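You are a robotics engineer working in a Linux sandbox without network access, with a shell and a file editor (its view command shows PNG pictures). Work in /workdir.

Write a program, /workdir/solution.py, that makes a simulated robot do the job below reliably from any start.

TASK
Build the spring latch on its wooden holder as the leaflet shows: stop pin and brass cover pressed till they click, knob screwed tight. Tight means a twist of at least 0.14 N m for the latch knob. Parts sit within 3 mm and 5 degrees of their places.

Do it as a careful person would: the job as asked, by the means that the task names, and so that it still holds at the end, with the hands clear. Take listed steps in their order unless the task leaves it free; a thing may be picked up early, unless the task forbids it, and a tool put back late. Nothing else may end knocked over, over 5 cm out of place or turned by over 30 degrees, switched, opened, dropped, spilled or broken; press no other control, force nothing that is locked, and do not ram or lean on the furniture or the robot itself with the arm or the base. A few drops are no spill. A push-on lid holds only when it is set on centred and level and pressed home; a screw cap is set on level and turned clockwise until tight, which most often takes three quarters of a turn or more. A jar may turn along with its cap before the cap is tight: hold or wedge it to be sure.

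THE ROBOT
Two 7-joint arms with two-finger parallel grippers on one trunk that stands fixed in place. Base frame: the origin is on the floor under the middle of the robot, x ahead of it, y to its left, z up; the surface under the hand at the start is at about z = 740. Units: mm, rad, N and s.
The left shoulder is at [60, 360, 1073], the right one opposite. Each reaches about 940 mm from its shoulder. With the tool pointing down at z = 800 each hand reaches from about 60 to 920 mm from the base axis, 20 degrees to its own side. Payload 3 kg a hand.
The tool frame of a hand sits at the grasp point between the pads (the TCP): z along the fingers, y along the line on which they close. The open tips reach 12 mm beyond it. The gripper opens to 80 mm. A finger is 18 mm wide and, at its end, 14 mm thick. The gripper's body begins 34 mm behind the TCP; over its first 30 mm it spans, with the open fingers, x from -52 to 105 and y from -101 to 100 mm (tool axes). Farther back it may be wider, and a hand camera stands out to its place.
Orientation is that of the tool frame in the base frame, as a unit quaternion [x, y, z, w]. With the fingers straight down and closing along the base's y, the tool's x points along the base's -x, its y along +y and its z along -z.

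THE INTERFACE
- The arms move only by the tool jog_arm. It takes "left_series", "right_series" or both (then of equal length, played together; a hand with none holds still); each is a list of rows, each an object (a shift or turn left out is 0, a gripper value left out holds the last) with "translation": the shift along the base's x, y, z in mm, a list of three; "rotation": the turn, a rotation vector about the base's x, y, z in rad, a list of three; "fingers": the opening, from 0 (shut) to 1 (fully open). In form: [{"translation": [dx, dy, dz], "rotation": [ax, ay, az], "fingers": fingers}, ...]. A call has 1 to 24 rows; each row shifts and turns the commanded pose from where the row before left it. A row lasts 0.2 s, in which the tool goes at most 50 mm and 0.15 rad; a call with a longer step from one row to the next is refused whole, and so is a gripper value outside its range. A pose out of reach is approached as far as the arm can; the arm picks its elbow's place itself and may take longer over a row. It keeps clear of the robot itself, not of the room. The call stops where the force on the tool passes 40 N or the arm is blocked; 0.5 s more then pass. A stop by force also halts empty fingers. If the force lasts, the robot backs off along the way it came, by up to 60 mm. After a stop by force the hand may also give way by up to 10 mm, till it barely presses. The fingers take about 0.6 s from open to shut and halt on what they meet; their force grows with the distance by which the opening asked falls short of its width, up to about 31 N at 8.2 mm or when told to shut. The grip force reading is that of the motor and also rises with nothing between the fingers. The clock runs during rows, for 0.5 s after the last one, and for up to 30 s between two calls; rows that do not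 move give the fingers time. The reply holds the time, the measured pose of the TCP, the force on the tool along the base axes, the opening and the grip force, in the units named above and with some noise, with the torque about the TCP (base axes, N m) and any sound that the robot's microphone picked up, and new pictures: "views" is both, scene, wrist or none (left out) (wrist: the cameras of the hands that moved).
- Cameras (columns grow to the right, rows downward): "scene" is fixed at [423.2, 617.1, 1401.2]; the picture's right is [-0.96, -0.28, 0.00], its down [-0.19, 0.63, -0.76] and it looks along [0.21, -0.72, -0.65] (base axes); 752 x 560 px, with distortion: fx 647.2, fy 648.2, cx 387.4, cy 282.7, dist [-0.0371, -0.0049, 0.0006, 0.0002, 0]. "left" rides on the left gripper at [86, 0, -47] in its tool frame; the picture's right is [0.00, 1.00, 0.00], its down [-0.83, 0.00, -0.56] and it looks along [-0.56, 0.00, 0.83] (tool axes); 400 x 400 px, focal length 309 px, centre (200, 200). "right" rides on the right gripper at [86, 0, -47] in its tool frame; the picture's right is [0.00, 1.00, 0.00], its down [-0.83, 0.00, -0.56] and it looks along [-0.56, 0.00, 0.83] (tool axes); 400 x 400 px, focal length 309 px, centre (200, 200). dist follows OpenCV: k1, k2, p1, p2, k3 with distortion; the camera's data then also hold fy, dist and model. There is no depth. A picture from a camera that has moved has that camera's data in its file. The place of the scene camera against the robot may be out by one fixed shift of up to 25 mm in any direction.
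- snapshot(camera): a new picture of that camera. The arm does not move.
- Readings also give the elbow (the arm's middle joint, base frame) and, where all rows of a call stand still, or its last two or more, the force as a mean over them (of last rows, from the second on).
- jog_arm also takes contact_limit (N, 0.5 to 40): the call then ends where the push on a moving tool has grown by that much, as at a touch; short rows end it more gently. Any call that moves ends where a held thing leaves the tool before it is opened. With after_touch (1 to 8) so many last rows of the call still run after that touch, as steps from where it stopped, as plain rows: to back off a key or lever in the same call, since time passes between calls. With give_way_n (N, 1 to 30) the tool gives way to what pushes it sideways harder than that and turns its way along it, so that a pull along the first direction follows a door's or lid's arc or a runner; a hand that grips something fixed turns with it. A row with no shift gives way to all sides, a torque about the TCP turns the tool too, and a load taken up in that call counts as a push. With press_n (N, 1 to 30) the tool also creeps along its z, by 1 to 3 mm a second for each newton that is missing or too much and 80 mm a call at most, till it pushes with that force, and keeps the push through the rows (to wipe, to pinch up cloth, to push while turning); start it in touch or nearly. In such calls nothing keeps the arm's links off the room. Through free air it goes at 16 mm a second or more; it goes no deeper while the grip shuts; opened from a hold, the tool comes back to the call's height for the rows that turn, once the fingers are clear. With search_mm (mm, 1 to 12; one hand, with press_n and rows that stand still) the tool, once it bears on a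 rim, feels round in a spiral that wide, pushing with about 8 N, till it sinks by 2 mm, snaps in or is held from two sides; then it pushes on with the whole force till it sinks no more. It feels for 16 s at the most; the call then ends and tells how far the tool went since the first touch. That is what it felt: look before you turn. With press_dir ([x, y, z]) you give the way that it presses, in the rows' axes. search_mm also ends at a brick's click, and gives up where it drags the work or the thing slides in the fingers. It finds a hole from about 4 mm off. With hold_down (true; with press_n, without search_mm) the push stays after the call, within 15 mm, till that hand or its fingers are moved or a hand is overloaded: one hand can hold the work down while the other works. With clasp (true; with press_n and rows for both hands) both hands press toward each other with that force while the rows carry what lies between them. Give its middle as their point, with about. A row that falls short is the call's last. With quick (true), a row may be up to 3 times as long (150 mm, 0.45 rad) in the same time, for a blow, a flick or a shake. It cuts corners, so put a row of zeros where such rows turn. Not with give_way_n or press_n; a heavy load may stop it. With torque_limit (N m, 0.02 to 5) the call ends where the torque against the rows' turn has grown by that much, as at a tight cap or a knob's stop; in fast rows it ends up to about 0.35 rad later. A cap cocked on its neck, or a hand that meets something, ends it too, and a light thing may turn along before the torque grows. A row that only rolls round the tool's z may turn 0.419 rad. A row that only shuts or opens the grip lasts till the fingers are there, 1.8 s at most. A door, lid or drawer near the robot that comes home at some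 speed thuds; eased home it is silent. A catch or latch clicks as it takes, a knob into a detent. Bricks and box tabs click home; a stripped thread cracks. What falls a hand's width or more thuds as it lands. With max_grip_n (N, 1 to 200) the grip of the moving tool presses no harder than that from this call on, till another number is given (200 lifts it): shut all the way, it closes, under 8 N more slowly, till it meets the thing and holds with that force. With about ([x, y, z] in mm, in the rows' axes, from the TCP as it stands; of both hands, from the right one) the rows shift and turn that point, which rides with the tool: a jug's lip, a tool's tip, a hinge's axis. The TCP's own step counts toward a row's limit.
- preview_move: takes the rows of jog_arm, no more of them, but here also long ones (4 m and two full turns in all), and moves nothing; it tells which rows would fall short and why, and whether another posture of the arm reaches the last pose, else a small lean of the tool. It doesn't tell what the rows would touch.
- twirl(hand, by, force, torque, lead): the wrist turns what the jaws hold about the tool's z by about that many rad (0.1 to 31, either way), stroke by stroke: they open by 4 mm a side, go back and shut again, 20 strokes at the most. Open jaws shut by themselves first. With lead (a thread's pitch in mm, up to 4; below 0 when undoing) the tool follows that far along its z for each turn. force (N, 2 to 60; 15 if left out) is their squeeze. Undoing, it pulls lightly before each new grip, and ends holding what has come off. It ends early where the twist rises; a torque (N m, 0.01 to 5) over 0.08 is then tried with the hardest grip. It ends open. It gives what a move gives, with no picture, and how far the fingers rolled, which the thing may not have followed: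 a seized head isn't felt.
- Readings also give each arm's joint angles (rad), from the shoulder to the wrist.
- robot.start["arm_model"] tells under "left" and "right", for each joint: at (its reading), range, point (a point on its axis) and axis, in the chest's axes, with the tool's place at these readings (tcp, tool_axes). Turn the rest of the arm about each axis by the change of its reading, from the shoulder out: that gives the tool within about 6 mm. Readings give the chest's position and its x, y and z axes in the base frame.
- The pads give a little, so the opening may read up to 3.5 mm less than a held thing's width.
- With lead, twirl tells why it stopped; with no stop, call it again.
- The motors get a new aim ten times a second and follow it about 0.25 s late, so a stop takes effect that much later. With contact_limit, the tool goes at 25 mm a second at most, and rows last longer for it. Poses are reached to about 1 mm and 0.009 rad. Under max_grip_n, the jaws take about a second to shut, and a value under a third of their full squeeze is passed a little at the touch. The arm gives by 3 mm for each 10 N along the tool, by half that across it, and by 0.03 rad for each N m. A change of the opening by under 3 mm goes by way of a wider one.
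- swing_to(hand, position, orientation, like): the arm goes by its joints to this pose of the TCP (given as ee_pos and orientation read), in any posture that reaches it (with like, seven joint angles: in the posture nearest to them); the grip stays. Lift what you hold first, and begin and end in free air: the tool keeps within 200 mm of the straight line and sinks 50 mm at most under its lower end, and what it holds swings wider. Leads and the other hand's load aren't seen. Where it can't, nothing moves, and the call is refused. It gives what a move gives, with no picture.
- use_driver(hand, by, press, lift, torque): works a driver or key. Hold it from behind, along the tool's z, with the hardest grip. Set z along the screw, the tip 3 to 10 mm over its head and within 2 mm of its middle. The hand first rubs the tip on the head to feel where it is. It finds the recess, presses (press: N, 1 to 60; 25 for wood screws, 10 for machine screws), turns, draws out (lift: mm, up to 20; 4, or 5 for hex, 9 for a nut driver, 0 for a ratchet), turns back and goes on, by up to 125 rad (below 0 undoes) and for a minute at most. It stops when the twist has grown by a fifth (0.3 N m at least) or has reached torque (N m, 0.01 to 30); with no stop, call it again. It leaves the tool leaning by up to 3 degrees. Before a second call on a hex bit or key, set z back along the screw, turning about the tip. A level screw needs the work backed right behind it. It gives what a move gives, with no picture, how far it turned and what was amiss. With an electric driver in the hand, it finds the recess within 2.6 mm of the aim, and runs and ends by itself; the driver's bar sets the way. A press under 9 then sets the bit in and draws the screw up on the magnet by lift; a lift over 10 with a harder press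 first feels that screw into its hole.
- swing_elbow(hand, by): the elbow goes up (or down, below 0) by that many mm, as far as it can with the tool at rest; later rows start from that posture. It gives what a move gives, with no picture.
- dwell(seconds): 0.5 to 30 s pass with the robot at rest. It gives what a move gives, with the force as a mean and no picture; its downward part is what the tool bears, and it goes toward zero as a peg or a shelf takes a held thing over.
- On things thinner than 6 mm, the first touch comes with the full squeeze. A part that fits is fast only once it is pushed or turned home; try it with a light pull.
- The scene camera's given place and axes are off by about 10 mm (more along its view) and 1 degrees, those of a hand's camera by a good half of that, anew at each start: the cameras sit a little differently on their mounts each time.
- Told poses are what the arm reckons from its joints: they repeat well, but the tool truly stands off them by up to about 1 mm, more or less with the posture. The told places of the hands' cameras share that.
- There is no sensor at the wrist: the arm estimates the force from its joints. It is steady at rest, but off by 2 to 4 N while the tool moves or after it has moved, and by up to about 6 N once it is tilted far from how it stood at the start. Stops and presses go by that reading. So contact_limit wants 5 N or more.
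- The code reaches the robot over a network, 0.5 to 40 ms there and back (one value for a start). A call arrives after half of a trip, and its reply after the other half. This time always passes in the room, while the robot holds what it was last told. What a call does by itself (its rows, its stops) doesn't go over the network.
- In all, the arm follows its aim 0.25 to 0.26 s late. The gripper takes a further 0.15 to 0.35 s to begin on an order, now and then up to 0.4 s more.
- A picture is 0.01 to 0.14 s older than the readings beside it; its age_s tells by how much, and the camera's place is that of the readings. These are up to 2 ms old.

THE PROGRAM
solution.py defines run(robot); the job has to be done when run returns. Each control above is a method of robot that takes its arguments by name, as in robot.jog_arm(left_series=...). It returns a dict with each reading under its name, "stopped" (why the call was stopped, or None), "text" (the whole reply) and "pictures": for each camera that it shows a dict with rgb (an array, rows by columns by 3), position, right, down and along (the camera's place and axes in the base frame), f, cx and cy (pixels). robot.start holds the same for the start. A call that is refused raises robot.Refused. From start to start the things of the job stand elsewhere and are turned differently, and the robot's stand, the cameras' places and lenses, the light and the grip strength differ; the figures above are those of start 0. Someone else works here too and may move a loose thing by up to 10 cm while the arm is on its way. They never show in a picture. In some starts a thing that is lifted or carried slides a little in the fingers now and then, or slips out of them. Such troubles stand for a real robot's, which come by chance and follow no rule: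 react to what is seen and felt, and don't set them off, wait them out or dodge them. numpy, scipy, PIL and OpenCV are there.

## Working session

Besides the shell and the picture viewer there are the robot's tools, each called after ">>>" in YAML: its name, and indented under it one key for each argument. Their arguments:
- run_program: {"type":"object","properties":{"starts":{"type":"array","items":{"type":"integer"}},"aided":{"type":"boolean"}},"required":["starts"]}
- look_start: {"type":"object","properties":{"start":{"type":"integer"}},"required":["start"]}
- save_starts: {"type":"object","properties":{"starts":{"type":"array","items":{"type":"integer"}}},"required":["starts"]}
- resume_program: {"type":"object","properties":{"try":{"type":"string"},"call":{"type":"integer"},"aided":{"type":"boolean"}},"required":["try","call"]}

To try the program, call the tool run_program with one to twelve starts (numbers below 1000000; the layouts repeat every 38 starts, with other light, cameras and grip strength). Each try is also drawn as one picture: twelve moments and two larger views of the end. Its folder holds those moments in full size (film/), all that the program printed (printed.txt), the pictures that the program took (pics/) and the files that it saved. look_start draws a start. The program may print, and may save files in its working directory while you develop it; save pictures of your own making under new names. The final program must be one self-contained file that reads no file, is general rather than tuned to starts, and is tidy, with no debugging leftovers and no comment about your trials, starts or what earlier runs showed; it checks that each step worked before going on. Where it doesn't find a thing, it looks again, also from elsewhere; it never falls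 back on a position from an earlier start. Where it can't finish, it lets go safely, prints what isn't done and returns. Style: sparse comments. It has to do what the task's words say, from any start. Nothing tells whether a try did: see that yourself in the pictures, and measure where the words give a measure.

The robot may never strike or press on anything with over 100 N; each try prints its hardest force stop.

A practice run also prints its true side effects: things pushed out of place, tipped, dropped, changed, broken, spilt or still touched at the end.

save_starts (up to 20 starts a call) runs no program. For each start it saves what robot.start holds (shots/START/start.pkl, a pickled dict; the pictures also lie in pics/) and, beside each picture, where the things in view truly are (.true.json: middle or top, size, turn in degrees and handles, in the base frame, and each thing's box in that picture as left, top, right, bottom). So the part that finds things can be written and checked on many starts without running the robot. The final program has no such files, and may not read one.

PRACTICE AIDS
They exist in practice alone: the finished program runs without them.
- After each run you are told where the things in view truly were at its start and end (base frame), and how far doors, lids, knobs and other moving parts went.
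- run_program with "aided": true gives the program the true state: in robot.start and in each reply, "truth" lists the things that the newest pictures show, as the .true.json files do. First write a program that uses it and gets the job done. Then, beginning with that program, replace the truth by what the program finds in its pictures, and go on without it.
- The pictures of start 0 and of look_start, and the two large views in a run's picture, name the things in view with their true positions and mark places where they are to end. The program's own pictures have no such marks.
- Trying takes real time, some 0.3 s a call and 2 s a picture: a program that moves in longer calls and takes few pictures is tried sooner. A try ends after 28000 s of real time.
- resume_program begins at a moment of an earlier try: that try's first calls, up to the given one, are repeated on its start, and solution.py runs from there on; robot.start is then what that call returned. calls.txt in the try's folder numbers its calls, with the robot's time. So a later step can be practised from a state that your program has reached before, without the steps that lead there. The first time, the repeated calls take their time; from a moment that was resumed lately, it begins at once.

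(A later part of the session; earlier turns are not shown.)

```bash
cd /workdir && ls src dev && wc -l src/*.py && cat src/a_geom.py src/b_parts.py
```

```text
dev:
P1.pkl
P2.pkl
base.py
base2.py
cal0.pkl
cal1.pkl
cal10.pkl
cal11.pkl
cal2.pkl
cal3.pkl
cal4.pkl
cal5.pkl
cal6.pkl
cal7.pkl
cal8.pkl
cal9.pkl
e1.py
e2.py
e3.py
e4.py
e5.py
e6.py
f1.py
f2.py
f3.py
f4.py
lay.py
lay.txt
leaf.png
lib.py
m0.png
m1.png
m1.py
m2.png
m2.py
m3.png
m3.py
m4.py
m5.py
met.py
mont.py
t1.py
t1b.py
t2.py
t3.py
t4.py
t5.py
v.png
v1.png

src:
a_geom.py
b_parts.py
c_vision.py
d_arm.py
e_plan.py
  169 src/a_geom.py
  107 src/b_parts.py
  361 src/c_vision.py
  155 src/d_arm.py
  114 src/e_plan.py
  906 total
import copy
import itertools
from functools import cached_property, lru_cache

import cv2
import numpy as np
from scipy.spatial.transform import Rotation

TABLE = 740.0
inv = np.linalg.inv
norm = np.linalg.norm


# ---------------------------------------------------------------- geometry

def move(x=0.0, y=0.0, z=0.0):
    T = np.eye(4)
    T[:3, 3] = x, y, z
    return T


def turn(x=0.0, y=0.0, z=0.0):
    """Turn by a rotation vector given in degrees."""
    T = np.eye(4)
    T[:3, :3] = cv2.Rodrigues(np.radians([x, y, z]))[0]
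    return T


def nudge(d):
    return move(*d[:3]) @ turn(*d[3:6])


def about(point, T):
    return move(*point) @ T @ move(*-np.asarray(point, float))


def apply(T, P):
    return np.asarray(P, float) @ T[:3, :3].T + T[:3, 3]


def rotvec(T):
    return np.degrees(Rotation.from_matrix(T[:3, :3]).as_rotvec())


def yaw_of(T):
    return np.degrees(np.arctan2(T[1, 0], T[0, 0]))


def wrap(angle):
    return (angle + 180) % 360 - 180


def unit(v):
    return v / (norm(v, axis=-1, keepdims=True) + 1e-12)


def mirrored(solids, xs=(1, -1), ys=(1, -1)):
    return [np.array(s) * (x, y, 1) for s in solids for x in xs for y in ys]


def box(x0, x1, y0, y1, z0, z1):
    return np.array([[(x0, y0, z), (x1, y0, z), (x1, y1, z), (x0, y1, z)] for z in (z0, z1)], float)


def level(x0, x1, y0, y1, z):
    return box(x0, x1, y0, y1, z, z)[0]


def square(x, y, z, mid=0.0):
    """A rectangle across the x axis, with half sides y and z, centred at height mid."""
    return np.array([(x, -y, mid - z), (x, y, mid - z), (x, y, mid + z), (x, -y, mid + z)], float)


def circle(r, z, x=0.0, y=0.0, n=24):
    a = np.arange(n) * 2 * np.pi / n
    return np.c_[x + r * np.cos(a), y + r * np.sin(a), np.full(n, float(z))]


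def lathe(profile, x=0.0, y=0.0, n=24):
    return np.array([circle(r, z, x, y, n) for r, z in profile])


class Shape:
    """Convex solids, each a stack of rings, and marks: (ring, outward normal) drawn on a face."""

    def __init__(self, solids, marks=(), step=2.0):
        self.solids = [np.array(s, float) for s in solids]
        edges, planes, self.first = [], [], []
        for rings in self.solids:
            mid = rings.mean((0, 1))
            ahead = np.roll(rings, -1, 1)
            side = unit(np.cross(ahead[1:] - rings[:-1], rings[1:] - ahead[:-1]))
            side *= np.sign((side * (rings[1:] + ahead[:-1] - 2 * mid)).sum(-1, keepdims=True))
            caps = [unit(np.cross(r - r.mean(0), a - r.mean(0)).sum(0)) for r, a in zip(rings[[0, -1]], ahead[[0, -1]])]
            caps = [c * np.sign(c @ (r[0] - mid)) for c, r in zip(caps, rings[[0, -1]])]
            n = rings.shape[1]
            faces = np.concatenate([np.tile(caps[0], (1, n, 1)), side, np.tile(caps[1], (1, n, 1))])
            edges.append(np.stack([rings, ahead, faces[:-1], faces[1:]], 2).reshape(-1, 4, 3))
            edges.append(np.stack([rings[:-1], rings[1:], side, np.roll(side, 1, 1)], 2).reshape(-1, 4, 3))
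            normals = np.vstack([side.reshape(-1, 3), caps])
            self.first.append(len(planes))
            planes.extend(np.c_[normals, -(rings.reshape(-1, 3) @ normals.T).max(0)])
        self.planes = np.array(planes)
        edges = np.concatenate(edges)
        sharp = (edges[:, 2] * edges[:, 3]).sum(1) < 0.9
        for ring, normal in marks:
            ring = np.array(ring, float)
            normal = np.tile(normal, (len(ring), 1))
            edges = np.concatenate([edges, np.stack([ring, np.roll(ring, -1, 0), normal, normal], 1)])
        is_mark = np.arange(len(edges)) >= len(sharp)
        sharp = np.r_[sharp, np.ones(len(edges) - len(sharp), bool)]
        length = norm(edges[:, 1] - edges[:, 0], axis=1)
        count = np.maximum(1, np.round(length / step)).astype(int)
        index = np.repeat(np.arange(len(edges)), count)
        part = np.concatenate([(np.arange(c) + 0.5) / c for c in count])
        a, b, self.n1, self.n2 = edges[index].transpose(1, 0, 2)
        self.points, self.tangents = a + (b - a) * part[:, None], unit(b - a)
        self.sharp, self.is_mark, self.length = sharp[index], is_mark[index], (length / count)[index]
        self.corners = np.vstack([s.reshape(-1, 3) for s in self.solids])
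        self.centre = (self.corners.min(0) + self.corners.max(0)) / 2
        self.radius = norm(self.corners - self.centre, axis=1).max()

    def hides(self, P, eye, grow=-0.05):
        """Which of the points P are hidden from eye by this shape (all in its own frame)."""
        at = P @ self.planes[:, :3].T + self.planes[:, 3] - grow
        rate = (eye - P) @ self.planes[:, :3].T
        t = -at / np.where(np.abs(rate) < 1e-9, 1e-9, rate)
        enter = np.maximum.reduceat(np.where(rate <= -1e-9, t, 0), self.first, 1)
        leave = np.minimum.reduceat(np.where(rate > -1e-9, t, 1), self.first, 1)
        return (np.maximum(enter, 0) < np.minimum(leave, 1)).any(1)

    def distance(self, P):
        """A lower bound of the distance from the points P to the shape; below 0 inside."""
        return np.maximum.reduceat(P @ self.planes[:, :3].T + self.planes[:, 3], self.first, 1).min(1)

    def seen(self, eye):
        """The edge points that show from eye, and which of them lie on an outline."""
        ray = unit(eye - self.points)
        f1, f2 = (ray * self.n1).sum(1), (ray * self.n2).sum(1)
        outline = (f1 > 0) != (f2 > 0)
        index = np.flatnonzero(outline | (self.sharp & (np.minimum(f1, f2) > 0.1)))
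        lifted = self.points[index] + 0.15 * unit(self.n1[index] + self.n2[index])
        index = index[~self.hides(lifted, eye)]
        return index, outline[index]

    @lru_cache(maxsize=None)
    def template(self, azimuth, elevation):
        """Points on edges, their tangents, points inside and points just outside, seen from that direction."""
        ray = apply(turn(z=azimuth) @ turn(y=-elevation), (1, 0, 0))
        eye = self.centre + 300 * ray
        index, outline = self.seen(eye)
        out = self.n1[index] + self.n2[index]
        out = unit(out - np.outer(out @ ray, ray))
        weight = self.length[index] * norm(np.cross(self.tangents[index], ray), axis=1) * np.where(outline, 1, 0.5)

        def spread(points, weights, n):
            total = np.cumsum(weights + 1e-9)
            return points[np.searchsorted(total, (np.arange(n) + 0.5) / n * total[-1])]

        def covered(points):
            return self.hides(2 * points - eye, eye)

        points = self.points[index]
        inside = points + (self.centre - points) * (np.arange(len(index)) % 4 / 5)[:, None] - 2 * out
        outside = points + 4.5 * out
        chosen = spread(index, weight, 60)
        return np.vstack([self.points[chosen], self.points[chosen] + self.tangents[chosen],
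                          spread(inside, weight * covered(inside), 30),
                          spread(outside, weight * ~covered(outside), 30)]).astype(np.float32)


# ---------------------------------------------------------------- the things

UP = (0, 0, 1)
DOWN = turn(y=180)
ALONG_X = turn(y=90)
FLIP = turn(z=180)


class Kind:
    """A sort of thing: its shape, what it is made of, its turns onto itself and the ways it can lie."""

    def __init__(self, name, shape, material, twins=(np.eye(4),), rests=()):
        self.name, self.shape, self.material, self.twins = name, shape, material, list(twins)
        self.rests, self.grips = [], []
        for R in (np.eye(4), *rests):
            corners = apply(R, shape.corners)
            self.rests.append(move(*-apply(R, shape.centre)[:2], -corners[:, 2].min()) @ R)

    def alike(self, a, b, degrees=1.0):
        return any(norm(rotvec(inv(a @ twin) @ b)) < degrees for twin in self.twins)

    def hold(self, spot, width, leans, across=0, cost=0.0, depths=(0, 4, 7.5)):
        """Adds grips (cost, tool in the thing's frame, width) on a spot, closing along y turned by across degrees."""
        sides = (0,) if self.alike(np.eye(4), FLIP) else (0, 180)
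        for side, lean, depth, edge in itertools.product(sides, leans, depths, (0, 4.5, -4.5)):
            if lean or not edge:
                tool = move(*spot) @ turn(z=across + side) @ DOWN @ turn(y=lean) @ move(edge, 0, -depth)
                self.grips.append((cost + 0.1 * depth + 0.1 * abs(edge), tool, width))


def round_about(axis):
    return [turn(**{axis: angle}) for angle in range(0, 360, 15)]


def post_rings():
    return [level(33.7, 50.3, 13.5, y, z) for y, z in ((16.4, 3), (16.4, 15.1), (14.5, 18.8))]


HOLDER = Kind("wooden holder", Shape(
    [box(-59.6, 59.6, -41.9, 41.9, 0, 18.2)]
    + [lathe([(3, 18.2), (3, 23), (1.5, 27.3)], s * 38, s * 28, 16) for s in (1, -1)]
    + mirrored([box(-11.5, 11.5, 41.9, 63.6, 0, 3), lathe([(4.5, 3), (4.5, 5.9)], 0, 54.2, 16)], xs=(1,))), "wood",
    [np.eye(4), FLIP])
PLATE = Kind("plate", Shape(
    [box(-55, 55, -35, 35, 0, 3), box(-29.7, 11, -11.9, 11.9, 3, 4.7), box(14.7, 17.3, -7.9, 7.9, 3, 7.5)]
    + mirrored([box(-29.7, 11, 11.9, 14.1, 3, 10.8)], xs=(1,))
    + mirrored([post_rings(), box(33.7, 35.55, 9.1, 13.5, 3, 18.8), box(48.5, 50.3, 9.1, 13.5, 3, 18.8),
                box(50.8, 53.9, 16.5, 20.9, 3, 7.9)]),
    [(circle(3.65, 3, x, y, 16), UP) for x in (38, -38) for y in (28, -28)]), "dark")
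GUIDE = Kind("guide", Shape(
    [[square(-6, 12.1, 12.1), square(-5, 13, 13), square(5, 13, 13), square(6, 12.1, 12.1)]],
    [(square(s * 6, 8.1, 8.1), (s, 0, 0)) for s in (1, -1)], step=1.5), "nylon",
    [turn(x=a) @ F for a in (0, 90, 180, 270) for F in (np.eye(4), FLIP)], [ALONG_X])
SPRING = Kind("spring", Shape([apply(ALONG_X, lathe([(11, -23), (11, 23)]))], step=1.5), "coils",
              [R @ F for R in round_about("x") for F in (np.eye(4), FLIP)], [ALONG_X])
BAR = Kind("bar", Shape(
    [[square(-80, 3.2, 3.2), square(-75.4, 6, 6), square(71.7, 6, 6), square(80, 3.2, 3.2)]],
    [(circle(r, 6 * s, x, 0, 16), (0, 0, s)) for x, r in ((-67.9, 3.2), (17.4, 3.45)) for s in (1, -1)]), "steel",
    [np.eye(4), turn(x=180)], [turn(x=90)])
PIN = Kind("stop pin", Shape([lathe([(7, 6.4), (7, 18.3), (5.5, 20)]), lathe([(1.8, 0), (2.9, 2), (2.9, 6.4)], n=12)],
                             step=1), "brass", round_about("z"), [ALONG_X, turn(y=38), turn(y=180)])
COVER = Kind("cover", Shape(
    [box(-50, 50, -18.8, 18.8, 26, 28)] + mirrored([box(-50, 50, 16.8, 18.8, 0, 26)], xs=(1,)),
    [(level(-4.2, 33.8, -7.2, 7.2, 28), UP)]), "brass", rests=[turn(x=90), turn(x=-90), turn(x=180)])
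KNOB = Kind("knob", Shape([lathe([(10, 20), (14, 24.6), (14, 33.9), (8.8, 40)], n=32), lathe([(6.1, 6), (6.1, 20)]),
                           lathe([(2, 0), (3, 1.5), (3, 6)], n=12)], step=1), "dark",
            round_about("z"), [turn(y=66), turn(y=180)])
BOARD = Kind("knob board", Shape([box(-50, 50, -28, 28, 0, 18)],
                                 [(circle(6.7, 18, -24.2), UP), (circle(3.45, 18, 26.1), UP)]), "wood")
LEAFLET = Kind("leaflet", Shape([[level(-210, 210, 0, 3, 0), level(-210, 210, 135, 138, 265)]], step=6), "paper")

LEANS = (0, 12, -12, 22, -22, 32, -32)
STEEP = LEANS + (40, -40, 45, -45, 90, -90)
PLATE.hold((-2, 0, 8.3), 28.3, LEANS, depths=(7.5, 9))
GUIDE.hold((0, 0, 8.5), 25.5, STEEP, depths=(4, 7.5))
GUIDE.hold((0, 0, 8.5), 11.7, LEANS, across=90, cost=0.6, depths=(7.5,))
SPRING.hold((0, 0, 0), 21.6, STEEP, depths=(4, 8.5))
SPRING.hold((0, 0, 0), 45.5, STEEP, across=90, cost=3, depths=(4, 7.5))
for x, cost in ((60, 0), (0, 1), (30, 1.5), (-30, 1.5), (-60, 2)):
    BAR.hold((x, 0, 0), 11.8, LEANS, cost=cost, depths=(7.5, 9))
for x in (0, 18, -18, 36, -36):
    COVER.hold((x, 0, 20), 37.5, LEANS, cost=abs(x) / 18)
PIN.hold((0, 0, 13), 13.7, STEEP)
KNOB.hold((0, 0, 29.3), 27.6, STEEP[:-2] + (66, -66))


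@lru_cache(maxsize=None)
def hand(width):
    """The room that the gripper takes up, in the tool frame."""
    w = width / 2
    finger = [box(-8.8, 8.8, w, w + 14.3, -6, 12.3),
              [level(-9, 9, w + a, w + b, z) for a, b, z in ((8, 15, -6), (12, 27, -21), (12, 27, -36))]]
    return Shape(mirrored(finger, xs=(1,)) + [box(-33, 33, -101, 101, -110, -35), box(-53, 0, -50, 50, -200, -43),
                                               box(0, 99, -45, 45, -120, -48), box(0, 53, -50, 50, -200, -120)], step=4)


@lru_cache(maxsize=None)
def fingers(width):
    """Both fingers in the tool frame."""
    def finger(near, far):
        return [level(-x, x, width / 2 + a, width / 2 + b, z) for x, a, b, z in zip((6.1, 8.8, 8.8), near, far, (11.7, 9, -5.7))]

    pad, back = finger((0, 0, 0), (9.3, 9.1, 8.1)), finger((9.3, 9.1, 8.1), (13.6, 13.8, 14.6))
    shank = [back[-1]] + [level(-8.8, 8.8, width / 2 + 15, width / 2 + 26, z) for z in (-20.8, -36)]
    return Shape(mirrored([pad, back, shank[:2], shank[1:]], xs=(1,)), step=1.5)
```

```bash
cd /workdir && cat src/c_vision.py
```

```text
# ---------------------------------------------------------------- seeing

MOUNT = move(86, 0, -47) @ turn(y=-34.22) @ turn(z=90)
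LYING = (20, 20, 0.3, 0.3, 0.3, 20)


def ramp(value, low, high):
    return np.clip((value - low) / (high - low), 0, 1)


def blur(image, sigma):
    return cv2.GaussianBlur(image, (0, 0), sigma)


def sample(image, uv, how=cv2.INTER_LINEAR):
    uv = uv.astype(np.float32)
    return cv2.remap(image, uv[..., 0], uv[..., 1], how, borderMode=cv2.BORDER_REPLICATE)


class Camera:
    """What is learnt about a hand's camera: how it sits on the tool and how it shows the grey of the table."""

    def __init__(self):
        self.mount = MOUNT.copy()
        self.grey = np.full(3, 120, np.float32)


class View:
    def __init__(self, camera, picture, tool, width):
        self.camera, self.tool, self.width = camera, tool, width
        self.rgb = blur(picture["rgb"].astype(np.float32), 0.6)
        self.f, self.mid = picture["f"], np.array([picture["cx"], picture["cy"]]) - 0.5
        self.size = np.array(self.rgb.shape[1::-1])
        self.maps = {}

    @property
    def pose(self):
        return self.tool @ self.camera.mount

    def pixels(self, P):
        return self.f * P[..., :2] / np.maximum(P[..., 2:], 1) + self.mid.astype(P.dtype)

    def within(self, uv, border=2):
        return ((uv > border) & (uv < self.size - 1 - border)).all(-1)

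    def ground(self, uv):
        rays = np.c_[(uv - self.mid) / self.f, np.ones(len(uv))] @ self.pose[:3, :3].T
        return self.pose[:3, 3] + rays * (TABLE - self.pose[2, 3]) / np.minimum(rays[:, 2:], -1e-3)

    @cached_property
    def open_sight(self):
        """1 where the fingers don't block the view."""
        mask = np.ones(self.rgb.shape[:2], np.uint8)
        for solid in fingers(round(self.width, 1)).solids:
            uv = self.pixels(apply(inv(self.camera.mount), solid.reshape(-1, 3)))
            cv2.fillConvexPoly(mask, cv2.convexHull(np.round(uv).astype(np.int32)), 0)
        return cv2.erode(mask, np.ones((7, 7), np.uint8)).astype(np.float32)

    def shows(self, P):
        uv = self.pixels(apply(inv(self.pose), P))
        return self.within(uv) & (sample(self.open_sight, uv[None])[0] > 0.5)

    @cached_property
    def gradient(self):
        """The strength of the edge at each pixel, from 0 to 1, and twice the angle of its normal."""
        image = np.log(self.rgb + 25)
        gx, gy = (cv2.Sobel(image, cv2.CV_32F, *d) / 8 for d in ((1, 0), (0, 1)))
        a, b = (gx * gx - gy * gy).mean(2), 2 * (gx * gy).mean(2)
        return np.hypot(a, b) ** 0.5, np.arctan2(b, a)

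    def oriented(self, slack):
        """For eight directions of an edge: how well one within slack pixels runs that way."""
        if slack not in self.maps:
            strength, angle = self.gradient
            strength = ramp(strength, 0.008, 0.03) * ramp(strength / (cv2.dilate(strength, np.ones((3, 3))) + 1e-6), 0.6, 0.9)
            disc = cv2.getStructuringElement(cv2.MORPH_ELLIPSE, (2 * (slack // 2) + 1,) * 2)
            self.maps[slack] = np.stack([
                blur(cv2.dilate((strength * ramp(np.cos(angle - k * np.pi / 4), 0.6, 0.9)).astype(np.float32), disc), 0.4 * slack)
                for k in range(8)])
        return self.maps[slack]

    @cached_property
    def colours(self):
        """Brightness, redness and yellowness against the table's grey, as logarithms."""
        r, g, b = cv2.split(np.log((blur(self.rgb, 0.7) + 8) / (self.camera.grey + 8)))
        return (r + g) / 2, r - g, g - b

    def material(self, name):
        """How much each pixel looks like that material, from 0 to 1."""
        if name not in self.maps:
            light, red, yellow = self.colours
            plain = ramp(red + yellow, 0.25, 0.16)

            def above_ground(image, scale):
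                small = np.clip(128 + scale * image[::4, ::4], 0, 255).astype(np.uint8)
                ground = cv2.resize(cv2.medianBlur(small, 25), image.shape[::-1]).astype(np.float32)
                return image - (ground - 127.5) / scale

            self.maps[name] = {
                "brass": lambda: ramp(yellow, 0.33, 0.5) * ramp(red, 0.6, 0.45),
                "wood": lambda: ramp(red, 0.04, 0.08) * ramp(yellow, 0.06, 0.12) * ramp(yellow, 0.5, 0.35),
                "dark": lambda: ramp(light, -0.35, -0.6) * plain,
                "steel": lambda: ramp(above_ground(light, 100), 0.02, 0.2) * plain,
                "nylon": lambda: plain * np.maximum(ramp(above_ground(light, 100), 0.1, 0.3) * ramp(red + yellow, -0.03, 0.02),
                                                    ramp(above_ground(red + yellow, 300), 0.02, 0.06)),
                "coils": lambda: ramp(blur(np.minimum(self.gradient[0], 0.06), 2.5), 0.015, 0.04) * plain
                * ramp(blur(light, 2.5), -0.7, -0.5),
            }[name]().astype(np.float32)
        return self.maps[name]

    def edges(self, shape, pose, reach, others=()):
        """The shape's edge points (camera frame), how the picture's edges move with them, how far off these lie."""
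        C = inv(self.pose) @ pose
        index, outline = shape.seen(inv(C)[:3, 3])
        P = apply(C, shape.points[index])
        keep = self.within(self.pixels(P), 3) & (P[:, 2] > 10)
        for other, at in others:
            back = inv(at) @ self.pose
            keep[keep] = ~other.hides(apply(back, P[keep]) if keep.any() else np.zeros((0, 3)), back[:3, 3], 0.5)
        index, outline, P = index[keep], outline[keep], P[keep]
        if not len(index):
            return P, P, np.zeros(0), np.zeros(0), np.zeros(0), outline
        uv = self.pixels(P)
        along = 10 * (self.pixels(P + 0.1 * shape.tangents[index] @ C[:3, :3].T) - uv)
        span = norm(along, axis=1) * shape.length[index]
        along = unit(along)
        normal = along[:, ::-1] * (1, -1)
        steps = np.arange(-reach - 1, reach + 1.01, 0.5)
        line = uv[:, None] + steps[:, None] * normal[:, None]
        profile = sum(sample(self.rgb, line + k * along[:, None], cv2.INTER_CUBIC) for k in (-1.2, 0, 1.2)) / 3
        slope = norm(profile[:, 2:] - profile[:, :-2], axis=2) / np.sqrt(3)
        slope /= (profile.mean((1, 2))[:, None] + 60) / 180
        peak = (slope[:, 1:-1] >= slope[:, :-2]) & (slope[:, 1:-1] > slope[:, 2:])
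        merit = peak * np.minimum(slope[:, 1:-1], 25) * np.exp(-0.5 * (steps[2:-2] / (0.6 * reach)) ** 2)
        i, j = np.arange(len(uv)), merit.argmax(1) + 1
        a, b, c = slope[i, j - 1], slope[i, j], slope[i, j + 1]
        found = merit.max(1) > 0
        offset = found * (steps[j + 1] + 0.25 * (a - c) / np.minimum(a - 2 * b + c, -1e-6))
        pull = self.f / P[:, 2:] * np.c_[normal, -(normal * P[:, :2]).sum(1) / P[:, 2]]
        return P, pull, offset, found * ramp(b, 2, 8), span, outline

    def blockers(self, others=()):
        return [(fingers(round(self.width, 1)), self.tool), *others]

    def match(self, shape, poses, slack, material=None):
        """How well the picture bears out each of many poses, and which share of the shape is in view."""
        C = (inv(self.pose) @ poses).astype(np.float32)
        eye = unit(-np.einsum("nji,nj->ni", C[:, :3, :3], C[:, :3, 3]) - shape.centre)
        azimuth = np.round(np.degrees(np.arctan2(eye[:, 1], eye[:, 0])) / 15).astype(int) % 24
        elevation = np.round(np.degrees(np.arcsin(np.clip(eye[:, 2], -1, 1))) / 10).astype(int) + 9
        key, maps = azimuth * 19 + elevation, self.oriented(slack)
        score, share = np.zeros(len(poses)), np.zeros(len(poses))
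        for k in np.unique(key):
            points, members = shape.template(int(k // 19 * 15), int(k % 19 * 10 - 90)), np.flatnonzero(key == k)
            for n in np.array_split(members, len(members) // 2000 + 1):
                uv = self.pixels(points @ C[n, :3, :3].transpose(0, 2, 1) + C[n, None, :3, 3])
                way = uv[:, 60:120] - uv[:, :60]
                way = np.round(np.arctan2(way[..., 0], -way[..., 1]) * 8 / np.pi).astype(int) % 8
                u, v = (np.clip(uv[..., i] + 0.5, 0, self.size[i] - 1).astype(int) for i in (0, 1))
                seen = self.within(uv) * (self.open_sight[v, u] if material else 1)

                def mean(values, part):
                    return (values * seen[:, part]).sum(1) / np.maximum(seen[:, part].sum(1), 1)

                score[n], share[n] = mean(maps[way, v[:, :60], u[:, :60]], slice(60)), seen[:, :60].mean(1)
                if material:
                    stuff = self.material(material)[v[:, 120:], u[:, 120:]]
                    score[n] = (score[n] + mean(stuff[:, :30], slice(120, 150)) - mean(stuff[:, 30:], slice(150, 180))) / 2
        return score, share


def twist_rows(P, pull, frame):
    """How edge offsets change with a small shift (mm) and turn (degrees) in the axes of frame."""
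    P, pull = apply(inv(frame), P), pull @ frame[:3, :3]
    return np.c_[pull, np.radians(np.cross(P, pull))]


def robust_step(rows, offsets, weights, reach, spread, drift):
    stiff = 1 / np.asarray(spread, float) ** 2
    step = np.zeros(len(stiff))
    for scale in (reach, reach / 2, reach / 3, reach / 4):
        w = weights / (1 + ((offsets - rows @ step) / scale) ** 2) ** 2
        step = np.linalg.solve((rows.T * w) @ rows + np.diag(stiff), (rows.T * w) @ offsets - stiff * drift)
    return step


def fit(shape, pose, views, spread=LYING, reaches=(5, 3, 2, 2), others=(), axes=np.eye(4)):
    """Moves the pose onto the edges in the views; spread says how far it may be off along and about the axes."""
    drift = np.zeros(6)
    for reach in reaches:
        frame = axes.copy()
        frame[:3, 3] = apply(pose, shape.centre)
        found = [(view, view.edges(shape, pose, reach, view.blockers(others))) for view in views]
        rows = np.vstack([twist_rows(e[0], e[1], inv(view.pose) @ frame) for view, e in found])
        offsets, weights = (np.concatenate(c) for c in zip(*((e[2], e[3] * np.minimum(e[4] / 3, 1)) for _, e in found)))
        step = robust_step(rows, offsets, weights, reach, spread, drift)
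        drift += step
        pose = frame @ nudge(step) @ inv(frame) @ pose
    return pose


def support(shape, pose, view, others=()):
    """The share of the shape's edges that the picture shows, and their length in pixels."""
    _, _, offset, strength, span, outline = view.edges(shape, pose, 2, view.blockers(others))
    weight = span * np.where(outline, 1, 0.5)
    return (weight * strength * ramp(abs(offset), 1.5, 0.7)).sum() / (weight.sum() + 1e-9), span.sum()


def shifted(pose, **spans):
    """The pose shifted over a grid; each span is (half its width, its step)."""
    grid = np.meshgrid(*(np.arange(-spans[a][0], spans[a][0] + 1e-6, spans[a][1]) if a in spans else [0] for a in "xyz"))
    poses = np.tile(pose, (grid[0].size, 1, 1))
    poses[:, :3, 3] += np.stack([g.ravel() for g in grid], 1)
    return poses


def calibrate(camera, views, sights=(), holder=None, reaches=(6, 4, 3, 2, 2)):
    """Fits the camera's mount to the fingers in the views and, with sights of the holder, to that too."""
    for reach in reaches:
        rows, offsets, weights = [], [], []
        for view, on_holder in [(v, False) for v in views] + [(v, True) for v in sights]:
            thing = (HOLDER.shape, holder, reach, view.blockers()) if on_holder else (fingers(view.width), view.tool, reach)
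            P, pull, offset, strength, _, _ = view.edges(*thing)
            own = twist_rows(P, pull, inv(view.pose) @ holder) if on_holder else np.zeros((len(P), 6))
            rows.append(np.c_[-twist_rows(P, pull, np.eye(4)), own])
            offsets.append(offset)
            weights.append(strength if on_holder else strength / len(views))
        off = inv(MOUNT) @ camera.mount
        spread = (10, 10, 10) + ((0.6,) * 3 if sights else (0.02,) * 3) + (20, 20, 1, 0.05, 0.05, 20)
        step = robust_step(np.vstack(rows), np.concatenate(offsets), np.concatenate(weights), reach, spread,
                           np.r_[off[:3, 3], rotvec(off), np.zeros(6)])
        camera.mount = camera.mount @ nudge(step)
        holder = holder @ nudge(step[6:]) if sights else holder
    return holder


def find_mount(camera, views):
    """The fingers are what stays put in pictures taken from different places with the same opening."""
    view, hand = copy.copy(views[0]), fingers(views[0].width)
    view.maps = {5: np.min([v.oriented(5) for v in views if abs(v.width - view.width) < 1], 0)}
    tried = []
    for depth in range(-28, 32, 4):
        camera.mount = MOUNT @ move(z=depth)
        shifts = shifted(np.eye(4), x=(18, 1), y=(18, 1))
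        score, share = view.match(hand, view.pose @ shifts @ inv(camera.mount), 5)
        camera.mount = camera.mount @ inv(shifts[(score * np.minimum(share, 0.2)).argmax()])
        calibrate(camera, views, reaches=(8, 5, 3, 2))
        found = [v.edges(fingers(v.width), v.tool, 2) for v in views]
        tried.append((np.concatenate([e[3] * (abs(e[2]) < 1) for e in found]).mean(), camera.mount))
    quality, camera.mount = max(tried, key=lambda t: t[0])
    return quality


def find_grey(camera, views):
    spots = np.array([(x, y, TABLE) for x in range(540, 760, 4) for y in range(-150, 250, 4)], float)
    camera.grey = np.median(np.vstack([sample(v.rgb, v.pixels(apply(inv(v.pose), spots))[None])[0][v.shows(spots)]
                                       for v in views]), 0)


def rate(kind, pose, view, others=()):
    """How sure the view is of the thing at this pose (0 to 1), and how much that view counts."""
    edges, length = support(kind.shape, pose, view, others)
    if not length:
        return 0.0, 0.0
    plain, share = view.match(kind.shape, pose[None], 2)
    both, share = view.match(kind.shape, pose[None], 2, kind.material)
    return (edges + 2 * both[0] - plain[0]) / 2, length * share[0] ** 2


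def guesses(kind, view, allowed, count):
    """The likeliest poses of the thing on the table in one view."""
    shape, eye = kind.shape, view.pose[:3, 3]
    slack = int(np.clip(5 * view.f / (1.2 * (eye[2] - TABLE)), 5, 11))
    stuff = blur(view.material(kind.material), slack / 2)
    around = cv2.blur(stuff, (int(shape.radius * slack * 0.6) + 20,) * 2)
    grid = shifted(move(*eye[:2], TABLE), x=(400, 4), y=(400, 4))[:, :3, 3]
    grid = grid[(norm(grid - eye, axis=1) < 1.75 * (eye[2] - TABLE)) & allowed(grid)]
    found = []
    for rest in kind.rests[:1] if kind is BAR else kind.rests:
        uv = view.pixels(apply(inv(view.pose), grid + apply(rest, shape.centre)))
        inside = np.flatnonzero(view.within(uv))
        if not len(inside):
            continue
        spots = grid[inside[(sample(stuff, uv[None, inside])[0] > 0.2) & (sample(around, uv[None, inside])[0] < 0.8)]]
        period = next((a for a in (15, 90, 180) if kind.alike(rest, turn(z=a) @ rest)), 360 // len(variants(kind, rest)[:2]))
        turns = np.array([turn(z=a) @ rest for a in np.arange(0, period, min(300 / shape.radius, 15))])
        poses = np.repeat(turns[None], len(spots), 0)
        poses[:, :, :3, 3] += spots[:, None]
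        poses = poses.reshape(-1, 4, 4)
        score, share = view.match(shape, poses, slack, kind.material)
        score *= np.minimum(1, share / 0.7)
        for _ in range(count if len(poses) else 0):
            best = score.argmax()
            if score[best] > 0.33:
                found.append((score[best], poses[best]))
            score[norm(poses[:, :2, 3] - poses[best, :2, 3], axis=1) < max(12, shape.radius / 2)] = 0
    return [pose for _, pose in sorted(found, key=lambda f: -f[0])[:count + len(kind.rests) - 1]]


def variants(kind, pose):
    """The pose and those with the same outline."""
    turns = [np.eye(4), FLIP] if kind in (PLATE, COVER, BAR, BOARD) else [np.eye(4)]
    turns += [T @ turn(x=90) for T in turns] if kind is BAR else []
    return [pose @ T if kind is BAR else about(apply(pose, kind.shape.centre), T) @ pose for T in turns]


def look_for(kind, views, allowed, count=2):
    """Places of the thing on the table as (certainty, pose), the surest first."""
    shape, found = kind.shape, []
    for view in views:
        for guess in guesses(kind, view, allowed, count):
            pose = fit(shape, guess, [view], (4, 4, 0.3, 0.3, 0.3, 10), (5, 3, 2))
            if rate(kind, pose, view)[0] < 0.35:
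                continue
            witnesses = [v for v in views if v is view or v.shows(apply(pose, shape.corners)).mean() > 0.6]
            fitted = [(v, pose if v is view else fit(shape, pose, [v], (1.5, 1.5, 0.3, 0.3, 0.3, 1), (3, 2))) for v in witnesses]
            for i, variant in enumerate(variants(kind, pose)):
                sure, weight = np.array([rate(kind, variants(kind, p)[i], v) for v, p in fitted]).T
                found.append((sure @ weight ** 2 / (weight @ weight + 1e-9), variant))
    kept = []
    for sure, pose in sorted(found, key=lambda f: -f[0]):
        if all(norm(apply(pose, shape.centre) - apply(p, shape.centre)) > max(11, shape.radius / 2) for _, p in kept):
            kept.append((sure, pose))
    return kept


def seen_at(views, P, image):
    """The mean of image(view) at the points P over the views that show them; NaN where none does."""
    flat, total, count = P.reshape(-1, 3), 0, 0
    for view in views:
        uv = view.pixels(apply(inv(view.pose), flat))
        u, v = np.clip(uv + 0.5, 0, view.size - 1).astype(int).T
        shown = view.within(uv) * view.open_sight[v, u]
        total, count = total + shown * image(view)[v, u], count + shown
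    return np.where(count > 0, total / np.maximum(count, 1), np.nan).reshape(P.shape[:-1])


def find_tape(views):
    """The y of the yellow line that bounds the work place on the left."""
    ys = np.arange(100.0, 600, 2)
    P = np.array([[(x, y, TABLE) for x in range(520, 800, 5)] for y in ys])
    yellow = np.nan_to_num(seen_at(views, P, lambda v: v.material("brass"))).mean(1)
    yellow = np.convolve(yellow, np.ones(7) / 7, "same")
    return ys[yellow.argmax()] if yellow.max() > 0.4 else 450.0


def find_leaflet(views, tape):
    """The leaflet: a bright page that begins along a straight foot, to the right of the tape."""
    def best(poses, inside, outside):
        a, b = (seen_at(views, P @ poses[:, :3, :3].transpose(0, 2, 1) + poses[:, None, :3, 3], lambda v: v.colours[0])
                for P in (inside, outside))
        return poses[np.nan_to_num(np.clip(a - b, -0.1, 0.25)).sum(1).argmax()]

    foot = np.c_[np.arange(-200, 201, 10), np.zeros((41, 2))]
    sides = np.array([(x, 0.51 * z, z) for x in (-1, 1) for z in range(6, 60, 6)])
    pose = best(np.vstack([shifted(move(870, tape - y, TABLE) @ turn(z=a), x=(170, 3))
                           for a in np.arange(-105, -74, 1.5) for y in range(200, 460, 40)]), foot + (0, 3, 7), foot - (0, 7, 0))
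    return best(np.array([pose @ move(x, y) @ turn(z=a) for x in range(-81, 82, 3) for y in range(-12, 5, 2) for a in (-2, -1, 0, 1, 2)]),
                np.vstack([foot + (0, 2, 5), sides * (206, 1, 1)]), np.vstack([foot - (0, 3, 0), sides * (215, 1, 1)]))
```

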